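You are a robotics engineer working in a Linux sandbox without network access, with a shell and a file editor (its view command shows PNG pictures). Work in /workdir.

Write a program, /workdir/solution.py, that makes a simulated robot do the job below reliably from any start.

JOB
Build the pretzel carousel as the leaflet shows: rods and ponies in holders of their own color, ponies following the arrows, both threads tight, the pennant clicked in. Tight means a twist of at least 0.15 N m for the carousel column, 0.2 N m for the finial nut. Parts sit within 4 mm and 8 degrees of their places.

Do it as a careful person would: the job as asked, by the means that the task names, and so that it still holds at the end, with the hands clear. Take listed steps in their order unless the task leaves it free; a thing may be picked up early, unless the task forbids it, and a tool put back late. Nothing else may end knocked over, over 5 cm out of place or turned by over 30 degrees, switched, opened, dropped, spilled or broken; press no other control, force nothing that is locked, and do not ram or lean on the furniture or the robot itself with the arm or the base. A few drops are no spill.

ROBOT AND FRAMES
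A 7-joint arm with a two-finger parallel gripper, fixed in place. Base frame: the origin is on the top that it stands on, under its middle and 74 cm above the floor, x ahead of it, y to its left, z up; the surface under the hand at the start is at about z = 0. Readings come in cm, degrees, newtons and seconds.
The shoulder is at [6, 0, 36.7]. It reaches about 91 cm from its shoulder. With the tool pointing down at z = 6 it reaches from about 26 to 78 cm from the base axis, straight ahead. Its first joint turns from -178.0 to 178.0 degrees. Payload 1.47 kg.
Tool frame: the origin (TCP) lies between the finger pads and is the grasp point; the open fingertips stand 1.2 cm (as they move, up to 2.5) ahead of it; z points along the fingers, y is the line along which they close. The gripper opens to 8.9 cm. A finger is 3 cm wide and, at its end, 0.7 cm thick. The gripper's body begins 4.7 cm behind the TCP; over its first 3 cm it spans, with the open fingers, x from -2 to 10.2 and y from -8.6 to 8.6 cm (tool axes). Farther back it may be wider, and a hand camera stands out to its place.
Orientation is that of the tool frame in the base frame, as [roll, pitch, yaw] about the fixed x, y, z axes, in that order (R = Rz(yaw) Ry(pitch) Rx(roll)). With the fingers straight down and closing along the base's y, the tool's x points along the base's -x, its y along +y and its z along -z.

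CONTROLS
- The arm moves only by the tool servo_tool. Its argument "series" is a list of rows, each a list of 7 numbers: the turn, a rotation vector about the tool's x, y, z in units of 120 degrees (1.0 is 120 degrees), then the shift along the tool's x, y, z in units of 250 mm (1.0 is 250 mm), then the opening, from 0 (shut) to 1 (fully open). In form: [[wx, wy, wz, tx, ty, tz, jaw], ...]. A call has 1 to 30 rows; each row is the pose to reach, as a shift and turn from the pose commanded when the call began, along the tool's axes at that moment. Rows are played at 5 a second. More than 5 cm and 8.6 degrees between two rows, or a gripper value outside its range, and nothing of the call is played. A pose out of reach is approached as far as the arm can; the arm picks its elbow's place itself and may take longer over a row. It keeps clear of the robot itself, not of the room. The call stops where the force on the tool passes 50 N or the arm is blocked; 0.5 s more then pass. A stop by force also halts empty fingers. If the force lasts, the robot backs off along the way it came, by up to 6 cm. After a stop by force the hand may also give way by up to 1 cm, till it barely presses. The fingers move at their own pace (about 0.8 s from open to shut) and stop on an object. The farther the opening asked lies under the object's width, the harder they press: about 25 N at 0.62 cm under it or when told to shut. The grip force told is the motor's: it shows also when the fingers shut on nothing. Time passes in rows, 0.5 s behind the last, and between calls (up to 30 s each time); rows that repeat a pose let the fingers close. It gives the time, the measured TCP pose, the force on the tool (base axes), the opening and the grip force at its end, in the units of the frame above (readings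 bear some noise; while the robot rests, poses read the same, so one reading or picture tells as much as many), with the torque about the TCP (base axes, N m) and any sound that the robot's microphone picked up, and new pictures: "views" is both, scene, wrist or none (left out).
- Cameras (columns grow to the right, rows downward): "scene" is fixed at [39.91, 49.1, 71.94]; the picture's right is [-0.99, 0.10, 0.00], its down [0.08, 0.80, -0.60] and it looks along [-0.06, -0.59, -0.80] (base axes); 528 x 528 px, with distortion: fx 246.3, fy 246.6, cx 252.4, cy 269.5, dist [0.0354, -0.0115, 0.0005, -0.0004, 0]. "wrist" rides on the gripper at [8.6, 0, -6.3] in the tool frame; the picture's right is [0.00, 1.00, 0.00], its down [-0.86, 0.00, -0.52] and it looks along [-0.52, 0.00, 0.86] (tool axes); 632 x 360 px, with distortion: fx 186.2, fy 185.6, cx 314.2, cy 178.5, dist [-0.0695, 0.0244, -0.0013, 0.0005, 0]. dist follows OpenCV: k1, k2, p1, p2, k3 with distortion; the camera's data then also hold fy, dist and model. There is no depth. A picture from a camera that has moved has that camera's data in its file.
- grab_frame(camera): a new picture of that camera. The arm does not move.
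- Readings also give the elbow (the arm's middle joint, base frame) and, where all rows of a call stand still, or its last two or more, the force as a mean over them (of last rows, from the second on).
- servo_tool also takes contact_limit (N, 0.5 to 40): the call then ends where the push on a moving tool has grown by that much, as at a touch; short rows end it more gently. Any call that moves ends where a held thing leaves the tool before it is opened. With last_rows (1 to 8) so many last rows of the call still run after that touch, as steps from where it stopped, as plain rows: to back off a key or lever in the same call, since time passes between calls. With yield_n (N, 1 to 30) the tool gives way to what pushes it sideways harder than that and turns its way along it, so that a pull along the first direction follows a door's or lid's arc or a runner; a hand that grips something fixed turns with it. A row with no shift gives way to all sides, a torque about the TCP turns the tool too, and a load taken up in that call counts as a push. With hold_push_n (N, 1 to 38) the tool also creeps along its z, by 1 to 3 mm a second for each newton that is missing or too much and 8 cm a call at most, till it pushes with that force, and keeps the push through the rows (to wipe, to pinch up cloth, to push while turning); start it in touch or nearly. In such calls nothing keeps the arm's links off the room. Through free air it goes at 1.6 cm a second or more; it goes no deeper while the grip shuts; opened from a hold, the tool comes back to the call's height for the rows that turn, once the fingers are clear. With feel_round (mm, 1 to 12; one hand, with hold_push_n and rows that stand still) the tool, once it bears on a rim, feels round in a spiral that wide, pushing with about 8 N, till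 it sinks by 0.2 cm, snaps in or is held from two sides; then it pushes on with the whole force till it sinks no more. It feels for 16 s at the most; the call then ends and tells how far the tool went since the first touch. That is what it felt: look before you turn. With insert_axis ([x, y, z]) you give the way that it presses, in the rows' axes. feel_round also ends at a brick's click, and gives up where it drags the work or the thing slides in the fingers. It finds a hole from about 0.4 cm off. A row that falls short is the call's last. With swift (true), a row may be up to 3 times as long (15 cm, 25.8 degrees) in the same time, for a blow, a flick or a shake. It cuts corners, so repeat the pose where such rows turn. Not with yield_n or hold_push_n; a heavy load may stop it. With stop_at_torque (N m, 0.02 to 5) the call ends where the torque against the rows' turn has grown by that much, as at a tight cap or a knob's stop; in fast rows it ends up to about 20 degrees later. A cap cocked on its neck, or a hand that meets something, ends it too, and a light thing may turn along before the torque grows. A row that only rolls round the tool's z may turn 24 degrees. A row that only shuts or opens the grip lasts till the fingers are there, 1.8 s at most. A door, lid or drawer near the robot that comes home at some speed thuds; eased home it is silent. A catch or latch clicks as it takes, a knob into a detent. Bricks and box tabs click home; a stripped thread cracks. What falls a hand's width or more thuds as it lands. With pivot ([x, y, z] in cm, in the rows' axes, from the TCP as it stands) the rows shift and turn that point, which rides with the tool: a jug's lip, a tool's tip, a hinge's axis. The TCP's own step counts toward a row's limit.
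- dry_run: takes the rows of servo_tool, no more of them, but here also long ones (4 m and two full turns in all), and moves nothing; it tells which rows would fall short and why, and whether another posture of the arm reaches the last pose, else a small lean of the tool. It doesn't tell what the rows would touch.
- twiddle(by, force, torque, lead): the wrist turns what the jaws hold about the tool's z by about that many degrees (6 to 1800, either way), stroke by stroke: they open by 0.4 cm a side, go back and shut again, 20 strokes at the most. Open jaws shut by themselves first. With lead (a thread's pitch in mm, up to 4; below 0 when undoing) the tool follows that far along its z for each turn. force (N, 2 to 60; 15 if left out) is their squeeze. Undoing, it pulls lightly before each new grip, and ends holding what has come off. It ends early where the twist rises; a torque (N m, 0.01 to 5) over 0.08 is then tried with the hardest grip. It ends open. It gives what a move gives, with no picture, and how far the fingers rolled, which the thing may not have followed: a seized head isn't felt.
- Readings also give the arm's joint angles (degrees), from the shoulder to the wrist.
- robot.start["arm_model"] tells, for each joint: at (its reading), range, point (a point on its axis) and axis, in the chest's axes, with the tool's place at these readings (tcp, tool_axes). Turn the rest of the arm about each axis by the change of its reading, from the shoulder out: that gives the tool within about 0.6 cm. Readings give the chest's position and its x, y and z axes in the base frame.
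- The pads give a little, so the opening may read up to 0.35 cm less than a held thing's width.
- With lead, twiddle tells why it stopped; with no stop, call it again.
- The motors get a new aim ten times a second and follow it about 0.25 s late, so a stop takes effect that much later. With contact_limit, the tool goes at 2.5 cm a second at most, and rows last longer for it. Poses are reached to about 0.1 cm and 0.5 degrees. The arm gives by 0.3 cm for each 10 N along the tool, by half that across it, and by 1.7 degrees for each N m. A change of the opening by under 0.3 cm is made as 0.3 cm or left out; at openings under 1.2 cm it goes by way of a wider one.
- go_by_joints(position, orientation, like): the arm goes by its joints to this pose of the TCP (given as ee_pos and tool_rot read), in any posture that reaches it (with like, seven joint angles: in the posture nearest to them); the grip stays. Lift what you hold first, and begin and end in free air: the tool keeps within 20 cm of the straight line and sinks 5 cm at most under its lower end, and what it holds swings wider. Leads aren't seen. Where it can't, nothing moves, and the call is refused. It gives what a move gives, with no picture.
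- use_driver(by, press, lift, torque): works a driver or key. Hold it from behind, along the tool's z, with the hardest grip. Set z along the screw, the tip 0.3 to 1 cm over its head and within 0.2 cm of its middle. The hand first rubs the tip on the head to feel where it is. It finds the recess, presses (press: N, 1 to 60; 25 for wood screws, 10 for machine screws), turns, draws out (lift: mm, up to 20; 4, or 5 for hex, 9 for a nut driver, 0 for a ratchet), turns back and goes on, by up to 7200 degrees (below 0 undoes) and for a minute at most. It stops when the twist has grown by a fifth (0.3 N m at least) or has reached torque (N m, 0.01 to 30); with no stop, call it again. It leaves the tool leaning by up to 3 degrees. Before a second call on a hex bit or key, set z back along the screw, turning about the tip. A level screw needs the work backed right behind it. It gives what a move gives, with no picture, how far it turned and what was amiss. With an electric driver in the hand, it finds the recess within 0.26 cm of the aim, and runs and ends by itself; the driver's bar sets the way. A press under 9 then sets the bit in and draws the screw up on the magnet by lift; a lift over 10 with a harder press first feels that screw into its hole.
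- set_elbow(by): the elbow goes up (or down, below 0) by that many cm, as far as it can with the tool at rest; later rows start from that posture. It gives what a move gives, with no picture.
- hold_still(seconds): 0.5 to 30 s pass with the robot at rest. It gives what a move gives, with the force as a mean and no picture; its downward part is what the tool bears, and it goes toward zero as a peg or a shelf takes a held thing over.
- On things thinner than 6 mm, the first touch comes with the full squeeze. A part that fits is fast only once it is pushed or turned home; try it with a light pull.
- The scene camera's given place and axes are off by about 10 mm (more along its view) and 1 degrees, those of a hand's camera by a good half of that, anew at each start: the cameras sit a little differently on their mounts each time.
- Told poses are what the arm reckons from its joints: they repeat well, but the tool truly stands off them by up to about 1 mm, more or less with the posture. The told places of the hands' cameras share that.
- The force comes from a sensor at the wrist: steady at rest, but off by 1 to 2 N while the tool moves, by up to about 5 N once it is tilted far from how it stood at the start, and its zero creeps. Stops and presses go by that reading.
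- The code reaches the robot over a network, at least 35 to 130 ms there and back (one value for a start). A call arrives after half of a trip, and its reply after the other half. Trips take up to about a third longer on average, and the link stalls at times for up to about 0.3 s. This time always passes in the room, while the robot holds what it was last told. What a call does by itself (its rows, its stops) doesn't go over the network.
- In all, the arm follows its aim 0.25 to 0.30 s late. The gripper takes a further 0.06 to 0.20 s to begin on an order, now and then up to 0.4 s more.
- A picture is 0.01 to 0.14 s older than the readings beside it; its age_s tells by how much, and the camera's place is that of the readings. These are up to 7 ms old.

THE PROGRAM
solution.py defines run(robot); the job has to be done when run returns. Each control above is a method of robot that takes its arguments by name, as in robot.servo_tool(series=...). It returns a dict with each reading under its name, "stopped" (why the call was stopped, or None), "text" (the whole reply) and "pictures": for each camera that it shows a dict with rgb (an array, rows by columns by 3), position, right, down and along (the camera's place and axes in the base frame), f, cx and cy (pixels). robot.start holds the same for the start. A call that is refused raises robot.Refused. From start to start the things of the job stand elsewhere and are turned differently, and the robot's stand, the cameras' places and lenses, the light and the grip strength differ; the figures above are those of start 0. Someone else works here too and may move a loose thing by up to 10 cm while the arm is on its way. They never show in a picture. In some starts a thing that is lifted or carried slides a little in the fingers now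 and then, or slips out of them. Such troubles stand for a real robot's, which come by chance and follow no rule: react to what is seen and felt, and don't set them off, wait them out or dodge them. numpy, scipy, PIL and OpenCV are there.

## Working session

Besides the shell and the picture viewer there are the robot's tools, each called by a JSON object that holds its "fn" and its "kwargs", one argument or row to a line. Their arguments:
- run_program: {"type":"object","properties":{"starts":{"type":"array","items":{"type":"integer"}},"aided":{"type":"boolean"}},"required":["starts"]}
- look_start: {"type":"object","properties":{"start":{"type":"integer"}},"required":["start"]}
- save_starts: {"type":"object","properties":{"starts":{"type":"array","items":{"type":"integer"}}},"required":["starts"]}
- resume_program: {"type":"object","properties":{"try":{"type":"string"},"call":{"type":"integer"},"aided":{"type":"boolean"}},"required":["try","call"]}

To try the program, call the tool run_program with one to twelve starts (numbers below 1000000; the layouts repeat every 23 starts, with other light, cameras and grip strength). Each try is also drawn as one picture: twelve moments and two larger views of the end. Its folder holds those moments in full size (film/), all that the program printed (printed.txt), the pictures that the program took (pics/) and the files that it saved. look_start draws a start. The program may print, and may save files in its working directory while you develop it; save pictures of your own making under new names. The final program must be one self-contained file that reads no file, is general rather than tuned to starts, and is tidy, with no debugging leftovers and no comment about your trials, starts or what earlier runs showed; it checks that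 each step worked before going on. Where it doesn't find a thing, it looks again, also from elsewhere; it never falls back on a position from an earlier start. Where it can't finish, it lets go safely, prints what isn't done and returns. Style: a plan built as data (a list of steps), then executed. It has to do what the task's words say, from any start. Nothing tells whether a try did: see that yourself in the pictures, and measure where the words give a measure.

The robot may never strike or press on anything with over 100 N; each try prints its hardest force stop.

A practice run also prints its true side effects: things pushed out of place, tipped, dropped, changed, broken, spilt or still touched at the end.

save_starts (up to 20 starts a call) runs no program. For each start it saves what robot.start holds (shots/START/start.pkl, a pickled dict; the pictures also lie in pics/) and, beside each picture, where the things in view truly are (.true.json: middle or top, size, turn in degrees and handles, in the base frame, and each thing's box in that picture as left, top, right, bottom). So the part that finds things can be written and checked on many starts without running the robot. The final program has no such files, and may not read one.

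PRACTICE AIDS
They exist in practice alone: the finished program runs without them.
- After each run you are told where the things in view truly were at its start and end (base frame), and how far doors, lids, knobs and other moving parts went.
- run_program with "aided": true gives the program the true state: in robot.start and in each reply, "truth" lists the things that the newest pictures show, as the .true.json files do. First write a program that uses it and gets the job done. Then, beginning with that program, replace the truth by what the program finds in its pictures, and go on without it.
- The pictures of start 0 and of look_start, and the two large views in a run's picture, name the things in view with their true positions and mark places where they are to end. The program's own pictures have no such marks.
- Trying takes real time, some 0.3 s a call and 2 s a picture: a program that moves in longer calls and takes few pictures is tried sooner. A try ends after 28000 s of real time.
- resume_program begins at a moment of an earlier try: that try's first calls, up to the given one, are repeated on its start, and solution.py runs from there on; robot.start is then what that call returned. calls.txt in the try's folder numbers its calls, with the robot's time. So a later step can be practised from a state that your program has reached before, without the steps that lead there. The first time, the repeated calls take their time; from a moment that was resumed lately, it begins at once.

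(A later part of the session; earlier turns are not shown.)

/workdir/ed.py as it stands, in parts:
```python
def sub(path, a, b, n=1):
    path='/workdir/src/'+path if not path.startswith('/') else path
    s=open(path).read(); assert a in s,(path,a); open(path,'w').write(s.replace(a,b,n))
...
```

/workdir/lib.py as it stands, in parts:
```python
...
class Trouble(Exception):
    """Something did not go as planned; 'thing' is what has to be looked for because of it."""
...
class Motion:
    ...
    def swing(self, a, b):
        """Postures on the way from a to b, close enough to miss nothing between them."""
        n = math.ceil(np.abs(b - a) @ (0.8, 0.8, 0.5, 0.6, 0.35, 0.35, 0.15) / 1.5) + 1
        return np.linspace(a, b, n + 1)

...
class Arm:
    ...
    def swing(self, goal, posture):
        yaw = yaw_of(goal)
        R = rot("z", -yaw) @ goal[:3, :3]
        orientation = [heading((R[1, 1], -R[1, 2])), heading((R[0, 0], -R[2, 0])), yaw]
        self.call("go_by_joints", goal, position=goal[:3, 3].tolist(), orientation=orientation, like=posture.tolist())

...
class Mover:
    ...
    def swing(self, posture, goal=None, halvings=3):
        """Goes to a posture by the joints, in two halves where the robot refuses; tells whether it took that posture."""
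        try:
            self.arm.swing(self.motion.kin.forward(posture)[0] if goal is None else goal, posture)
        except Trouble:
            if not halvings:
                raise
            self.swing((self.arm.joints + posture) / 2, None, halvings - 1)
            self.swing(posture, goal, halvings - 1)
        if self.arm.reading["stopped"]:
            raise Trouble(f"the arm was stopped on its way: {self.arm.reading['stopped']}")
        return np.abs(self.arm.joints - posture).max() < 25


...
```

```bash
cd /workdir && cat src/q_job.py src/j_arm.py src/e_table.py
```

```text
# ---------------------------------------------------------------- the job

THREAD_PITCH = 1.35
TRIES = 12

# For each thread: how far it goes down (cm), the twist at which spinning ends, the one asked for and the one aimed at.
Thread = collections.namedtuple("Thread", "travel snug tight firm")
THREADS = {COLUMN: Thread(0.5, 0.12, 0.15, 0.21), NUT: Thread(0.85, 0.25, 0.2, 0.25)}


class Job:
    """Carries out the plan step by step, checks each step and mends what it can."""

    def __init__(self, robot):
        self.arm, self.kit, self.motion, self.scene = Arm(robot), Kit(), Motion(robot.start), Scene()
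        self.eyes, self.planner = Eyes(Mover(self.arm, self.motion, self.scene)), Planner(self.motion, self.scene)
        self.hands, self.plan = Hands(self.eyes, self.planner), []

    def prepare(self):
        """Looks the kit over and makes the plan."""
        self.scene.table = Table([View(picture) for picture in self.arm.reading["pictures"].values()], doubt=2.5)
        self.eyes.study(self.kit, self.eyes.take_stock(self.kit))
        self.plan = make_plan(self.kit, self.motion.kin.shoulder)

    def find_again(self, thing):
        """Looks for a thing anew; the steps that handle it are then open again."""
        thing = thing.root() if thing.fast else thing
        steps = [step for step in self.plan if step.thing is thing and step.skill != "look_over"]
        for step in steps:
            step.done = False
        self.eyes.locate(thing, [step.seat for step in steps])

    def confirm(self, thing):
        """Makes sure that a thing sits where it was put; where two looks don't make that plain, it is searched for."""
        if not (self.eyes.sits(thing, [self.eyes.look()]) or self.eyes.sits(thing, self.eyes.face(thing))):
            self.settle_doubt(thing)

    def settle_doubt(self, thing):
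        seat = thing.seat
        self.find_again(thing)
        if thing.seat is not seat:
            raise Trouble(f"the {thing} doesn't sit right")

    def enclose(self, thing, grips, to_turn=False):
        self.hands.set_aside()
        move = (self.planner.hold_to_turn if to_turn else self.planner.hold)(thing, grips, near=self.arm.joints)
        if not move:
            raise NoWay(f"the {thing} can't be reached")
        self.hands.enclose(thing, move.grip, move.stances[0])

    def make_room_round(self, base, _):
        """Shifts the bare base where the hand can't get all round it, or where it rests on another thing."""
        if base.guests:
            return
        if base.held:
            self.hands.set_aside()
        level = bool(base.T[2, 3] < 0.3)
        caution, self.motion.caution = self.motion.caution, 1.3 * self.motion.caution
        site = self.planner.better_site(base, [step for step in self.plan if step.seat], level)
        self.motion.caution = caution
        if site:
            self.hands.let_go(base, site, self.hands.bring(base, site))
            self.eyes.track(base, [self.eyes.look()])
        elif not level:
            raise NoWay(f"the {base} can't be set level", base)

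    def seat(self, thing, seat):
        if thing.seat is not seat:
            self.hands.let_go(thing, seat, self.hands.bring(thing, seat))
        self.confirm(thing)

    def look_over(self, base, _):
        """Makes sure from all sides that no pony has been knocked, nor a rod as long as the canopy doesn't shut them in.
        After a search for one of them, the rest are looked over anew."""
        outward = heading(base.T[:3, 3] - self.motion.kin.shoulder)
        ponies = sorted(self.kit.ponies, key=lambda pony: wrap(heading((pony.T - base.T)[:3, 3]) - outward))
        parts = ponies + ([] if self.kit.canopy.host is base else self.kit.rods)
        while parts:
            flanks = {pony: self.eyes.face(pony) for pony in ponies}
            views = sum(flanks.values(), [])
            self.eyes.track(base, views)
            doubtful = [part for part in parts if self.eyes.sits(part, flanks.get(part, views), 0.48) is False]
            for part in doubtful:
                self.settle_doubt(part)
            parts = [part for part in parts if doubtful and part not in doubtful]

    def screw_on(self, thing, seat):
        thread, grips = THREADS[thing.shape], thing.shape.rests["upright"].grips
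        if thing.seat is seat:
            self.enclose(thing, suited(grips, seat))
        else:
            thing.settle(seat, self.hands.bring(thing, seat))
        slid = self.hands.height_over(thing.T @ self.hands.grip.pose)
        if slid > 0.3:
            self.arm.set_jaws(self.hands.grip.opening)
            self.arm.slide(shifted(self.arm.T, -slid * UP), 0.2, contact_limit=TOUCH)
        start, roll = self.arm.T, self.arm.joints[6]
        if not any(self.arm.call("twiddle", by=1800, torque=thread.snug, lead=THREAD_PITCH)["stopped"] for _ in range(5)):
            raise Trouble(f"the thread of the {thing} doesn't take", thing)
        drift = (self.arm.T - start)[:3, 3] * (1, 1, 0)
        seat.host.local, thing.local = shifted(seat.host.T, drift), shifted(seat.pose, -thread.travel * UP)
        self.hands.way_back, thing.fast = [p + drift for p in self.hands.way_back], True
        self.arm.set_jaws(self.hands.grip.opening)
        widest = max(grip.width for grip in grips)
        if self.hands.grip.width < widest:
            self.hands.withdraw()
            self.enclose(thing, [grip for grip in grips if grip.width == widest], to_turn=True)
        else:
            self.arm.roll(roll - self.arm.joints[6])
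        felt = self.hands.wrench(thing, thread.firm)
        self.hands.withdraw()
        if felt < thread.tight + 0.01:
            raise Trouble(f"the {thing} took a twist of only {felt:.2f} N m")

    def click_in(self, thing, seat):
        def clicked():
            return self.arm.clicks > 0

        if thing.seat is not seat:
            self.arm.clicks = 0
            turn = self.hands.bring(thing, seat)
            unpressed = self.arm.force
            self.hands.press(12, 0.6, clicked)
            if not clicked() and (thing.T - seat_pose(seat))[2, 3] < -0.55:
                down_the_slope = (self.arm.force - unpressed)[:2]
                self.hands.reckon_aside(thing, 0.8 * (norm(down_the_slope) > 2), down_the_slope)
                raise Trouble(f"the {thing} has missed its hole", seat.host)
            self.hands.let_go(thing, seat, turn)
        if not clicked():
            self.enclose(thing, PENNANT_PUSHES)
            self.hands.press(38, 1.5, clicked)
            self.hands.withdraw()
        thing.fast = clicked()
        if not thing.fast:
            self.confirm(thing)
            raise Trouble(f"the {thing} didn't click")

    def recover(self, trouble):
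        """Gets the hand free and finds again what has gone astray."""
        lost = self.hands.back_out() or trouble.thing
        if lost and lost.host and not lost.held:
            carrier = lost.root()
            if carrier is not self.kit.base or not self.eyes.sees(carrier, [self.eyes.look()], NEARLY_KNOWN):
                self.find_again(carrier)
        if lost:
            self.find_again(lost)

    def carry_out(self, step):
        self.motion.caution = 0.5 if step.put_off else 1.0
        getattr(self, step.skill)(step.thing, step.seat)
        step.done, self.planner.failed = True, []
        print("done:", step)

    def next_step(self):
        """The step to try next; None when all are done, or when a stage can't be finished."""
        left = [step for step in self.plan if not step.done]
        ready = [step for step in left if step.stage == left[0].stage and step.tries < TRIES]
        return min(ready, key=lambda step: (not step.thing.held, step.put_off), default=None)

    def execute(self):
        while step := self.next_step():
            try:
                self.carry_out(step)
            except Trouble as trouble:
                print(f"{step}: {trouble}")
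                step.tries += 1
                step.put_off += isinstance(trouble, NoWay)
                try:
                    self.recover(trouble)
                except Trouble as further:
                    print(f"{step}: {further}")
                    step.tries += 1
                    step.put_off += 1

    def stand_down(self):
        """Leaves the hand empty and clear; where no place can be planned, the load is set down right below."""
        with contextlib.suppress(Trouble):
            if not self.hands.back_out():
                self.hands.set_aside()
        with contextlib.suppress(Trouble):
            if self.arm.guests and self.hands.holds():
                self.hands.way_back = [self.arm.T[:3, 3]]
                self.hands.release_below()
            self.hands.withdraw()
            self.hands.mover.retreat()


def run(robot):
    job = Job(robot)
    try:
        job.prepare()
        job.execute()
    except Exception as error:
        print(f"given up: {error!r}")
    if not job.plan:
        print("not done: the whole job")
        return
    job.stand_down()
    for step in job.plan:
        if not step.done:
            print("not done:", step)
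# ---------------------------------------------------------------- the arm

class Arm:
    """The robot's controls in terms of frames, with the latest readings. It is the host of what it holds."""

    def __init__(self, robot):
        self.robot, self.reading, self.guests, self.clicks, self.arrived = robot, robot.start, [], 0, True
        self.asked, self.asked_width = self.T, min(robot.start["gripper_width"], FULL_OPENING)

    @property
    def T(self):
        return frame(self.reading["ee_pos"], Rotation.from_euler("xyz", self.reading["tool_rot"], degrees=True).as_matrix())

    @property
    def joints(self):
        return np.array(self.reading["joint angles"], float)

    @property
    def width(self):
        return self.reading["gripper_width"]

    @property
    def force(self):
        return np.array(self.reading["contact_force"], float)

    def call(self, control, asked=None, **arguments):
        """Uses a control; 'asked' is the pose that it leaves commanded, where that is known."""
        try:
            self.reading = getattr(self.robot, control)(**arguments)
        except self.robot.Refused as refusal:
            raise Trouble(f"{control} was refused: {refusal}") from refusal
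        there = asked is not None and norm((asked - self.T)[:3, 3]) < 0.4 and turn_between(asked, self.T) < 2
        self.arrived = there and not self.reading["stopped"]
        self.asked = asked if self.arrived else self.T
        for report in self.reading["text"].splitlines():
            self.clicks += report.startswith("heard") and ("snap" in report or "click" in report)
            if "leant on" in report or "passed its limit" in report:
                print("warning:", report)
        return self.reading

    def play(self, rows, **options):
        """Plays rows of a shift (cm) and a turn (degrees) in the tool's frame; tells whether it got to their end."""
        series = [[*map(float, np.r_[row[3:] / 120, row[:3] / 25]), self.asked_width / FULL_OPENING] for row in rows]
        self.call("servo_tool", self.asked @ twist(rows[-1]), series=series, views="none", **options)
        return self.arrived

    def slide(self, goal, step=3.0, turn=6.0, **options):
        """Moves the tool straight to the goal; tells whether it got there without a stop."""
        for _ in range(6):
            way = untwist(inv(self.asked) @ goal)
            n = max(1, math.ceil(norm(way[:3]) / step), math.ceil(norm(way[3:]) / turn))
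            rows = [way * k / n for k in range(1, min(n, 29) + 1)]
            if not self.play(rows + rows[-1:], **options):
                break
            if n <= 29:
                return True
        return False

    def roll(self, angle):
        """Turns the last joint by an angle, the long way round if need be."""
        self.play(np.linspace(np.zeros(6), (0, 0, 0, 0, 0, angle), 2 + int(abs(angle) / 13)))

    def set_jaws(self, width):
        self.asked_width = min(max(width, 0.0), FULL_OPENING)
        self.play([np.zeros(6)])

    def swing(self, goal, posture):
        yaw = yaw_of(goal)
        R = rot("z", -yaw) @ goal[:3, :3]
        orientation = [heading((R[1, 1], -R[1, 2])), heading((R[0, 0], -R[2, 0])), yaw]
        self.call("go_by_joints", goal, position=goal[:3, 3].tolist(), orientation=orientation, like=posture.tolist())

    def picture(self, camera="wrist"):
        return self.robot.grab_frame(camera=camera)["pictures"][camera]


# ---------------------------------------------------------------- the table and the room

TALLEST = 28.0
ELBOW_ROOM = 20.0


def grid(xs, ys, z=0.0):
    return np.stack(np.meshgrid(xs, ys, [z], indexing="ij"), axis=-1)[:, :, 0]


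def table_mask(view):
    """The pixels that show the table top; what is nearly black or outshone may seem teal too, and is left out."""
    lit = (view.tone[..., 2] > -0.75) & (view.smooth.max(axis=-1) < 248)
    return np.float32(lit & is_teal(view.tone + view.teal) & (view.likeness("table") > 0.5))


class Table:
    """The teal top as a rectangle, x along its length. Its ends count as walls, its far side as a full bench.
    Only so much of it counts as is sure if the cameras look lower than they are said to, by the angle 'doubt'."""

    def __init__(self, views, doubt=0.0):
        cells = grid(np.arange(-130.0, 131), np.arange(-130.0, 131))
        teal, seen = np.zeros((2,) + cells.shape[:2], np.uint8)
        for view in views:
            distance = np.linalg.norm(cells - view.eye, axis=-1)
            uv = view.project(cells + math.radians(doubt) * distance[..., None] * UP)
            shown = view.inside(uv) & (distance < 3 * view.eye[2])
            teal |= shown & (sample(cv2.GaussianBlur(table_mask(view), (0, 0), 1.0), uv) > 0.5)
            seen |= shown
        count, labels, stats, _ = cv2.connectedComponentsWithStats(cv2.morphologyEx(teal, cv2.MORPH_OPEN, None))
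        if count < 2 or stats[1:, 4].max() < 1500:
            raise Trouble("the table top is not in view")
        main = 1 + np.argmax(stats[1:, 4])
        away = cv2.distanceTransform((labels != main).astype(np.uint8), cv2.DIST_L2, 3)
        top = np.isin(labels, [k for k in range(1, count) if stats[k, 4] > 60 and away[labels == k].min() < 25])
        rim = top & (cv2.erode(top.astype(np.uint8), None) == 0)
        true_edge = cv2.erode(seen, None, iterations=2)[rim] > 0

        def support(yaw):
            q = (cells[rim] @ rot("z", yaw))[:, :2]
            return np.exp(-(np.minimum(q - q.min(axis=0), q.max(axis=0) - q).min(axis=1)[true_edge] / 2) ** 2).sum()

        yaw = max(np.arange(0, 90, 0.5), key=support)
        extent = np.ptp(cells[rim] @ rot("z", yaw), axis=0)
        yaw += 90 * (extent[1] > extent[0])
        q = np.r_[cells[rim] @ rot("z", yaw), [(-ELBOW_ROOM, 0, 0), (ELBOW_ROOM, 0, 0)]]
        self.T = frame(rot("z", yaw) @ (q.min(axis=0) + q.max(axis=0)) / 2, rot("z", yaw))
        self.half = np.ptp(q, axis=0)[:2] / 2
        x, y = self.half
        self.top = box(-x, x, -y, y, -10, 0, self.T)
        self.unexplored = box(-x, x, -y, y, 0, TALLEST, self.T)
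        far = -np.sign(inv(self.T)[1, 3])
        self.room = STAND + box(-x, x, far * y, far * (y + 80), -10, TALLEST, self.T)
        for s in (-1, 1):
            self.room += box(s * (x - 2), s * (x + 80), -200, 200, -10, 200, self.T)

    def inset(self, P):
        """How far points lie inside the table's edges."""
        return (self.half - np.abs(apply(inv(self.T), P)[..., :2])).min(axis=-1)
```

```bash
cd /workdir && cat runs/073_start1097/printed.txt | head -20; cat runs/073_start1097/calls.txt | tail -8; grep -h "stopped on its way" runs/0[5-7]*/printed.txt | sed 's/.*stopped on its way: //' | cut -c1-110 | sort | uniq -c | sort -rn | head
```

```text
warning: the wrist leant on something, up to 89 N
given up: Trouble('the arm was stopped on its way: the arm was blocked; the commanded pose is now the measured one')
not done: the whole job
2 3.0 s go_by_joints
3 3.1 s grab_frame
4 5.0 s go_by_joints
5 5.1 s grab_frame
6 7.4 s go_by_joints
7 9.6 s go_by_joints
8 9.7 s grab_frame
9 11.9 s go_by_joints
     30 the held thing left the tool; the commanded pose is now the measured one
      1 the arm was blocked; the commanded pose is now the measured one')
      1 the arm was blocked (forearm on something outside); the commanded pose is now the measured one
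```

```bash
cd /workdir && cat src/l_eyes.py
```

```text
# ---------------------------------------------------------------- looking and finding

ON_THE_TABLE = (1, 1, 0, 0, 0, 5)
PROPPED_UP = (1, 1, 0.6, 5, 5, 5)
NEARLY_KNOWN = (0.4, 0.4, 0.1, 0, 0, 2)
IN_A_HOLDER = (0.25, 0.25, 0.05, 0.2, 0.2, 1.5)
IN_A_ROUND_HOLDER = (0.25, 0.25, 0.05, 0.2, 0.2, 10)
LEANING = (0.2, 0.2, 0.1, 3, 3, 3)
SPINNING = (0.1, 0.1, 0.05, 0, 0, 4)
ANY_WAY = (0.6, 0.6, 0.6, 15, 15, 15)
SLIDING = (0, 0, 0.3, 0, 0, 0)
SLIDING_AND_ROCKING = (0.02, 0.15, 0.3, 4, 0.5, 0)
SLIDING_AND_ROLLING = (0.15, 0.15, 0.4, 4, 5, 0)

# How a thing may have moved in the fingers, the likeliest first: drop, pitch, roll, the spread of the fit and a handicap.
SLIPS = dict.fromkeys((BASE, GUIDE, CANOPY, NUT), [(drop, 0, 0, SLIDING, 0.1 * bool(drop)) for drop in (0, 0.5, 1, -0.5)])
SLIPS[PONY] = [(drop, pitch, 0, SLIDING_AND_ROCKING, 0.1 * bool(drop or pitch))
               for drop, pitch in itertools.product((0, 0.5, -0.6), (0, 6, 12, 18))]
SLIPS[PONY] += [(drop, pitch, roll, SLIDING_AND_ROLLING, 0.18)
                for roll, drop, pitch in itertools.product((0, 12, -12, 25, -25, 38, -38), (0, 0.6, -0.9), (0, 10))]
WIDE_SEARCH = (9, 7, 4, 2.5, 1.5)

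# Rounds of a search: the sides to look from (none: all over the table), the distance and the lean of the camera,
# how many of the earlier views are kept, how far the search reaches and how convincing its result has to be.
SEARCH_ROUNDS = [((-120, 0, 120), 28, -5, 0, 20, 0.7), ((-60, 60, 180), 21, -15, 3, 30, 0.55),
                 ((), 38, 0, 0, 200, 0.7), ((-135, -45, 45, 135), 22, -15, 0, 15, 0.45)]
PONY_HEAD = [(1.3, 0, 4.9), (1.6, 0, 5.3), (2.0, 0, 5.0), (1.0, 0, 4.8)]
ARROW_BARBS = [(0.2, -0.32, 0), (0.2, 0.32, 0), (0.35, -0.25, 0), (0.35, 0.25, 0)]


def least_match(thing):
    """The share of a thing's outline that has to lie on edges; the holders have many faint ones."""
    return 0.3 if thing.shape in CARRIERS else 0.42


class Eyes:
    """Takes pictures with the hand's camera and keeps the scene in step with them."""

    def __init__(self, mover):
        self.mover, self.arm, self.motion, self.scene = mover, mover.arm, mover.motion, mover.scene
        self.mount = np.eye(4)

    def look(self):
        return View(self.arm.picture(), self.mount, hand_blocks(self.arm.width).moved(self.arm.T), bulk(self.arm.guests))

    def views_of(self, target, distance, side=None, lean=-31):
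        """A picture of a point from a free place near the wished one, in a list that is empty where there is none."""
        load = bulk(self.arm.guests).moved(inv(self.arm.T))
        aims = [CAMERA_PLACE + distance * (CAMERA_LOOK + (0, aside, 0)) / math.hypot(1, aside) for aside in (0, 0.9, -0.9)]
        aims = aims[1:] if load.hides(CAMERA_PLACE, np.array(aims[:1]), 0.2)[0] else aims[:1]
        choices = list(itertools.product(range(0, 360, 20), (-60, -45, -31, -15, 0, 15), aims))
        goals = [hand_pose(target, s, t) @ frame(-aim) for s, t, aim in choices]
        options = [(0.5 * strain + abs(t - lean) / 15 + norm(q - self.arm.joints) / 80
                    + (0 if side is None else abs(wrap(s - side)) / 15), goal, q)
                   for (s, t, _), goal, postures in zip(choices, goals, self.motion.postures(goals))
                   for strain, q in postures]
        hiders = STAND + bulk(thing for thing in self.scene.others() if thing.shape is LEAFLET)
        places = ((goal, q) for _, goal, q in sorted(options, key=first)
                  if not hiders.hides(apply(goal, CAMERA_PLACE), target[None])[0])
        return [self.look()] if self.mover.go_to_any(places) else []

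    def face(self, thing):
        """A picture of a thing from low down on its outer side, which shows best how it sits."""
        side = heading((thing.T - thing.root().T)[:3, 3])
        return self.views_of(thing.middle(), 24, side, 15) or [self.look()]

    def survey(self, columns, rows, distance):
        """Pictures that together cover the table."""
        shoulder = self.motion.kin.shoulder * (1, 1, 0)
        spots = [apply(self.scene.table.T, (x, y, 0)) - shoulder for x in columns for y in rows]
        spots = [shoulder + d * np.clip(norm(d), 28, 68) / norm(d) for d in spots]
        views = []
        while spots:
            spots.sort(key=lambda spot: -norm(spot - self.arm.T[:3, 3]))
            views += self.views_of(spots.pop(), distance)
        return views

    def chart(self, views):
        return Chart(self.scene.table, views, STAND + bulk(t for t in self.scene.others() if t.shape is LEAFLET))

    def taken(self, thing):
        return cylinder(11, 0, 8) + bulk(self.scene.others(thing.family()))

    def find(self, thing, chart):
        """Puts a thing where the chart's views show it best; tells whether its colours and its outline bear that out."""
        results, rest = [], thing.rest
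        for score, pose in chart.search(thing, rest, self.taken(thing)):
            fit = Fit(thing.put(pose), self.scene, ON_THE_TABLE)
            adjust([fit], chart.views, WIDE_SEARCH)
            results.append((score * fit.match, score > 0.5 and fit.match > least_match(thing), thing.T))
        _, there, pose = max(results, key=first)
        thing.put(pose, rest=rest)
        return there

    def sees(self, thing, views, spread, least=0.42, focus=None):
        """Fits a thing to the views; tells whether it is there, or gives None where too little of it would show.
        A pony's whole outline is proof enough, whatever a sheen makes of its colour."""
        before, fit = thing.local, Fit(thing, self.scene, spread, focus=focus)
        adjust([fit], views, (6, 4, 2.5, 1.5))
        there, shows = bool(fit.match > least), fit.count >= (40 if thing.shape in CARRIERS else 12)
        if thing.colour and not (thing.shape is PONY and fit.match > 0.75 and fit.count > 60):
            there &= bool(agreement(*thing.painted(thing.shape.spots)[0], views, fit.hiders) > 0.2)
        thing.local = shifted(thing.local, (before - thing.local)[2, 3] * UP) if there and shows else before
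        return there if shows else None

    def sits(self, thing, views, least=0.55):
        """Whether the views plainly show a thing where it was put; None where too little of it would show."""
        with in_thought([thing]):
            return self.sees(thing, views, LEANING, least)

    def pick_out(self, thing, views, spread):
        """A slim outline may catch on the wrong side of its thing: moves it aside where the fit is clearly better from there."""
        def outcome(aside):
            thing.local = shifted(before, aside * across)
            return self.conviction(thing, views, spread) - 0.15 * bool(aside)

        before, across = thing.local, views[0].T[:3, 0] @ thing.host.T[:3, :3]
        thing.local = shifted(before, max((0, 0.45, -0.45), key=outcome) * across)

    def track(self, thing, views, focus=None):
        """Keeps a thing's pose in step with the views. How far away the pennant stands, its socket tells better."""
        thing = thing.root() if thing.fast else thing
        stands, before = thing.host and thing.rest == "upright", thing.local
        spread = (IN_A_ROUND_HOLDER if thing.seat.turns is ROUND else IN_A_HOLDER) if stands else NEARLY_KNOWN
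        if stands and thing.shape in SLIM:
            self.pick_out(thing, views, spread)
        if self.sees(thing, views, spread, least_match(thing), focus) is False:
            raise Missing(thing)
        if stands and thing.shape is PENNANT:
            sight = np.cross(UP, views[0].T[:3, 0]) @ thing.host.T[:3, :3]
            thing.local = shifted(thing.local, ((before - thing.local)[:3, 3] @ sight) * sight)

    def track_in_hand(self, thing, views):
        """Notes how the held thing has slid in the fingers, and how a pony has turned. Slim things show too little
        of that, and so does a thing that is seen end on, or a pony that is seen edge on."""
        start, waist = thing.T, frame((0, 0, 3.3))
        about = frame((start @ waist)[:3, 3], rot("z", heading(self.arm.T[:3, 1]) - 90))
        results, sight = [(0.35, start)], apply(inv(start @ waist), views[0].eye) * (thing.shape is not PONY, 1, 0)
        for drop, pitch, roll, spread, handicap in SLIPS.get(thing.shape, ())[:None if norm(sight) > 1.5 else 1]:
            turned = start @ waist @ frame(R=rot("y", -pitch) @ rot("x", roll)) @ inv(waist)
            thing.local = inv(self.arm.T) @ shifted(turned, -drop * UP)
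            fit = Fit(thing, self.scene, spread, about)
            adjust([fit], views, (4, 2.5, 1.5))
            results.append((fit.match - handicap - (fit.count < 12), thing.T))
            if max(results, key=first)[0] > 0.85 - handicap:
                break
        T = max(results, key=first)[1]
        slid = ((start - T) @ waist)[2, 3]
        thing.local = inv(self.arm.T) @ shifted(T, slid * (abs(slid) < 0.35) * UP)

    def hole_offset(self, seat, views):
        """How far the hole in a seat's guide stands to the side of the seat."""
        if not seat.guide:
            return np.zeros(3)
        self.sees(seat.guide, views, SPINNING)
        return min(apply(seat.guide.T, GUIDE_HOLES) - seat_pose(seat)[:3, 3], key=norm) * (1, 1, 0)

    def conviction(self, thing, views, spread):
        """Fits a thing to the views; tells how well its outline and its colours then agree with them, from 0 to 1."""
        fit = Fit(thing, self.scene, spread)
        adjust([fit], views, (6, 4, 3, 2, 1.5))
        colours = [agreement(colour, P, views, fit.hiders) for colour, P in thing.painted(thing.shape.body + thing.marks)]
        return fit.match * fit.count / (fit.count + 15) * min(1, 0.3 + np.mean(colours))

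    def guesses(self, thing, views, seats, spot, reach):
        """Poses that a thing may have within reach of a spot, each with the spread of its fit and a weight."""
        def lying(pose):
            may_be_propped = shape is BASE and not thing.guests and self.scene.room_round(thing.put(pose)) < 0.7
            return PROPPED_UP if may_be_propped else ON_THE_TABLE

        last, shape, chart = thing.T, thing.shape, self.chart(views)
        for seat in (seat for seat in seats if norm(seat_pose(seat)[:3, 3] - spot) < reach + 10):
            turns = seat.turns if len(seat.turns) < 3 else range(0, 360 // len(shape.turns), 20)
            yield from ((seat_pose(seat, turn), LEANING, 1.1) for turn in turns)
        for rest in shape.rests:
            for _, pose in chart.search(thing.put(last), rest, self.taken(thing), spot, reach):
                yield pose, lying(pose), 0.85 if shape in CARRIERS and turn_between(pose, last) > 90 else 1.1
        yield last, lying(last) if shape in CARRIERS else ANY_WAY, 1.0
        if shape not in CARRIERS:
            places = chart.places[::2, ::2].reshape(-1, 3)
            places = places[np.linalg.norm((places - spot)[:, :2], axis=1) < reach]
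            places, around = np.concatenate([places + z * UP for z in np.arange(0.5, 18)]), self.scene.others([thing])
            places = places[np.abs((self.scene.table.top + bulk(around)).nearest(places) - 2) < 2.5]
            for pose in tumbled_poses(thing, views, [other for other in around if other.shape not in CARRIERS], places):
                yield pose, ANY_WAY, 1.0

    def likeliest(self, thing, views, seats, spot, reach):
        """The most convincing pose of a thing, with its conviction."""
        with in_thought([thing]):
            return max(((weight * self.conviction(thing.put(pose), views, spread), thing.T)
                        for pose, spread, weight in self.guesses(thing, views, seats, spot, reach)), key=first)

    def locate(self, thing, seats):
        """Looks for a thing that may have moved, going on from the likeliest place so far till it is convincing."""
        seats = self.scene.vacant([seat for seat in (*seats, *thing.berths) if seat], thing)
        if thing.held:
            below, fall = self.scene.obstacles(), (shifted(thing.T, -z * UP) for z in np.arange(0, thing.T[2, 3] + 10, 0.5))
            thing.put(next((T for T in fall if below.gap(moved_balls(T, thing.shape.balls)) < 0.3), thing.T), rest=thing.rest)
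        spot, views, best = thing.middle(), [], (0, None)
        for sides, distance, lean, kept, reach, enough in SEARCH_ROUNDS:
            views = views[:kept]
            for side in heading(spot - self.motion.kin.shoulder) + np.array(sides):
                views += self.views_of(spot, distance + 6 * (thing.shape in CARRIERS), side, lean)
            views += [] if sides else self.survey((-45, -15, 15, 45), (-18, 18), distance)
            found = self.likeliest(thing, views, seats, spot, reach) if len(views) > 1 else (0, None)
            best = max(best, found, key=first)
            if best[0] > enough:
                return thing.lay(best[1], seats)
            if best[0] > 0.3 or (found[0] and not sides):
                spot = apply((best if sides else found)[1], thing.shape.balls[:, :3]).mean(axis=0)
        raise Missing(thing)

    def take_stock(self, kit):
        """Finds every thing of the kit, looking again from other places while one is missing."""
        self.arm.slide(shifted(self.arm.T, max(0, TALLEST + 8 - self.arm.T[2, 3]) * UP))
        views = []
        for columns, rows, distance in (((-33, 0, 33), (-15, 15), 46), ((-45, -15, 15, 45), (-25, 0, 25), 50)):
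            views += self.survey(columns, rows, distance)
            self.scene.table, self.scene.things, missing = Table(views), [], []
            chart = self.chart(views)
            self.find(kit.base, chart)
            self.mount = adjust([Fit(kit.base, self.scene, ON_THE_TABLE)], views, WIDE_SEARCH, self.mount)
            chart = self.chart(views)
            for thing in kit.loose:
                if not self.find(thing, chart):
                    missing.append(thing)
                    continue
                self.scene.things += thing.family()
                chart = self.chart(views) if thing is kit.leaflet else chart
            if not missing:
                break
        if set(missing) - {kit.peg_block}:
            raise Trouble("not found: " + ", ".join(map(str, missing)))
        self.scene.explored = True
        return views

    def study(self, kit, views):
        """Looks closely at the holders, so as to settle the camera's mount, all colours and all directions."""
        shoulder, close = self.motion.kin.shoulder, []
        for turn in (0, 40):
            outward = heading(kit.base.T[:3, 3] - shoulder)
            wishes = [(kit.base, (0, 0, BASE_TOP), 26, outward + s, -10) for s in (-120, -40, 40, 120)]
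            wishes += [(kit.tray, (0, 0, 4), 27, yaw_of(kit.tray.T) + s, 10) for s in (-90, 90)]
            wishes += [(kit.rack, (0, 11.8, 4), 20, yaw_of(kit.rack.T) + 90, 0)]
            for thing, point, distance, side, lean in wishes:
                close += self.views_of(apply(thing.T, point), distance, side + turn, lean)
            self.mount = adjust([Fit(thing, self.scene, ON_THE_TABLE) for thing in (kit.base, kit.guide, kit.canopy)],
                                views + close, (4, 2.5, 1.5, 1.5), self.mount)
            adjust([Fit(thing, self.scene, ON_THE_TABLE) for thing in self.scene.things if not thing.host], views + close)
            if close and self.read_colours(kit, views + close) & self.read_directions(kit, close):
                return
        raise Trouble("the colours or directions of the parts can't be made out")

    def read_colours(self, kit, views):
        """Names the colours of parts and holders; tells whether there is a holder for each part."""
        def colour_of(thing, P, colours):
            hiders = STAND + bulk(self.scene.others([thing]))
            return max(colours, key=lambda colour: agreement(colour, apply(thing.T, P), views, hiders))

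        for part, colours in [(rod, ROD_COLOURS) for rod in kit.rods] + [(pony, PONY_COLOURS) for pony in kit.ponies]:
            part.colour = colour_of(part, part.shape.spots[0][1], colours)
        rims = [(apply(T, CUP_RIM), ROD_COLOURS) for T in CUPS] + [(apply(T, SLOT_RIM), PONY_COLOURS) for T in SLOTS]
        kit.base.marks = [(colour_of(kit.base, P, colours), P) for P, colours in rims]
        return sorted(part.colour for part in kit.rods + kit.ponies) == sorted(colour for colour, _ in kit.base.marks)

    def read_directions(self, kit, views):
        """Makes out which way the arrows, the ponies and the pennant point; tells whether all of it was plain."""
        half_turn = flat(0, 0, 180)
        lightness = [tones_at(np.concatenate([apply(kit.base.T @ T @ turn, ARROW_BARBS) for T in ARROWS]), views, STAND)[:, 2]
                     for turn in (np.eye(4), half_turn)]
        margins = [np.mean(lightness[0]) - np.mean(lightness[1])]
        kit.ride = 0 if margins[0] > 0 else 180
        for pony in kit.ponies:
            hiders = STAND + bulk(self.scene.others([pony]))
            ahead, behind = (agreement(pony.colour, apply(T, PONY_HEAD), views, hiders) for T in (pony.T, pony.T @ half_turn))
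            pony.local = pony.local if ahead > behind else pony.local @ half_turn
            margins.append(ahead - behind)
        pennant = kit.pennant
        hiders = STAND + bulk(self.scene.others([pennant, kit.rack]))
        cloth = apply(PENNANT_SAG, pennant.shape.spots[0][1])
        flags = {yaw: agreement("green", apply(seat_pose(pennant.seat, yaw), cloth), views, hiders)
                 for yaw in range(0, 360, 10)}
        yaw = max(flags, key=flags.get)
        pennant.local = pennant.seat.pose @ flat(0, 0, yaw) @ PENNANT_SAG
        return min(np.abs(margins)) > 0.08
```

```bash
cd /workdir && python3 - <<'E'
from ed import sub
sub("k_mover.py", '''        """Goes to a posture by the joints, in two halves where the robot refuses; tells whether it took that posture."""
        try:''', '''        """Goes to a posture by the joints, in two halves where the robot refuses; tells whether it took that posture.
        An arm that is blocked goes back the way it came."""
        origin = self.arm.T, self.arm.joints
        try:''')
sub("k_mover.py", '''        if self.arm.reading["stopped"]:
            raise Trouble(f"the arm was stopped on its way: {self.arm.reading['stopped']}")''', '''        if reason := self.arm.reading["stopped"]:
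            if "blocked" in reason:
                self.arm.swing(*origin)
            raise Trouble(f"the arm was stopped on its way: {reason}")''')
E
sh mk.sh; awk 'length>130' lib.py; python3 t_unused.py; python3 -c "import lib" && cp lib.py solution.py && rm -rf src_074 && cp -r src src_074; wc solution.py
```

```text
['__add__']
  2697  17297 139087 solution.py
```

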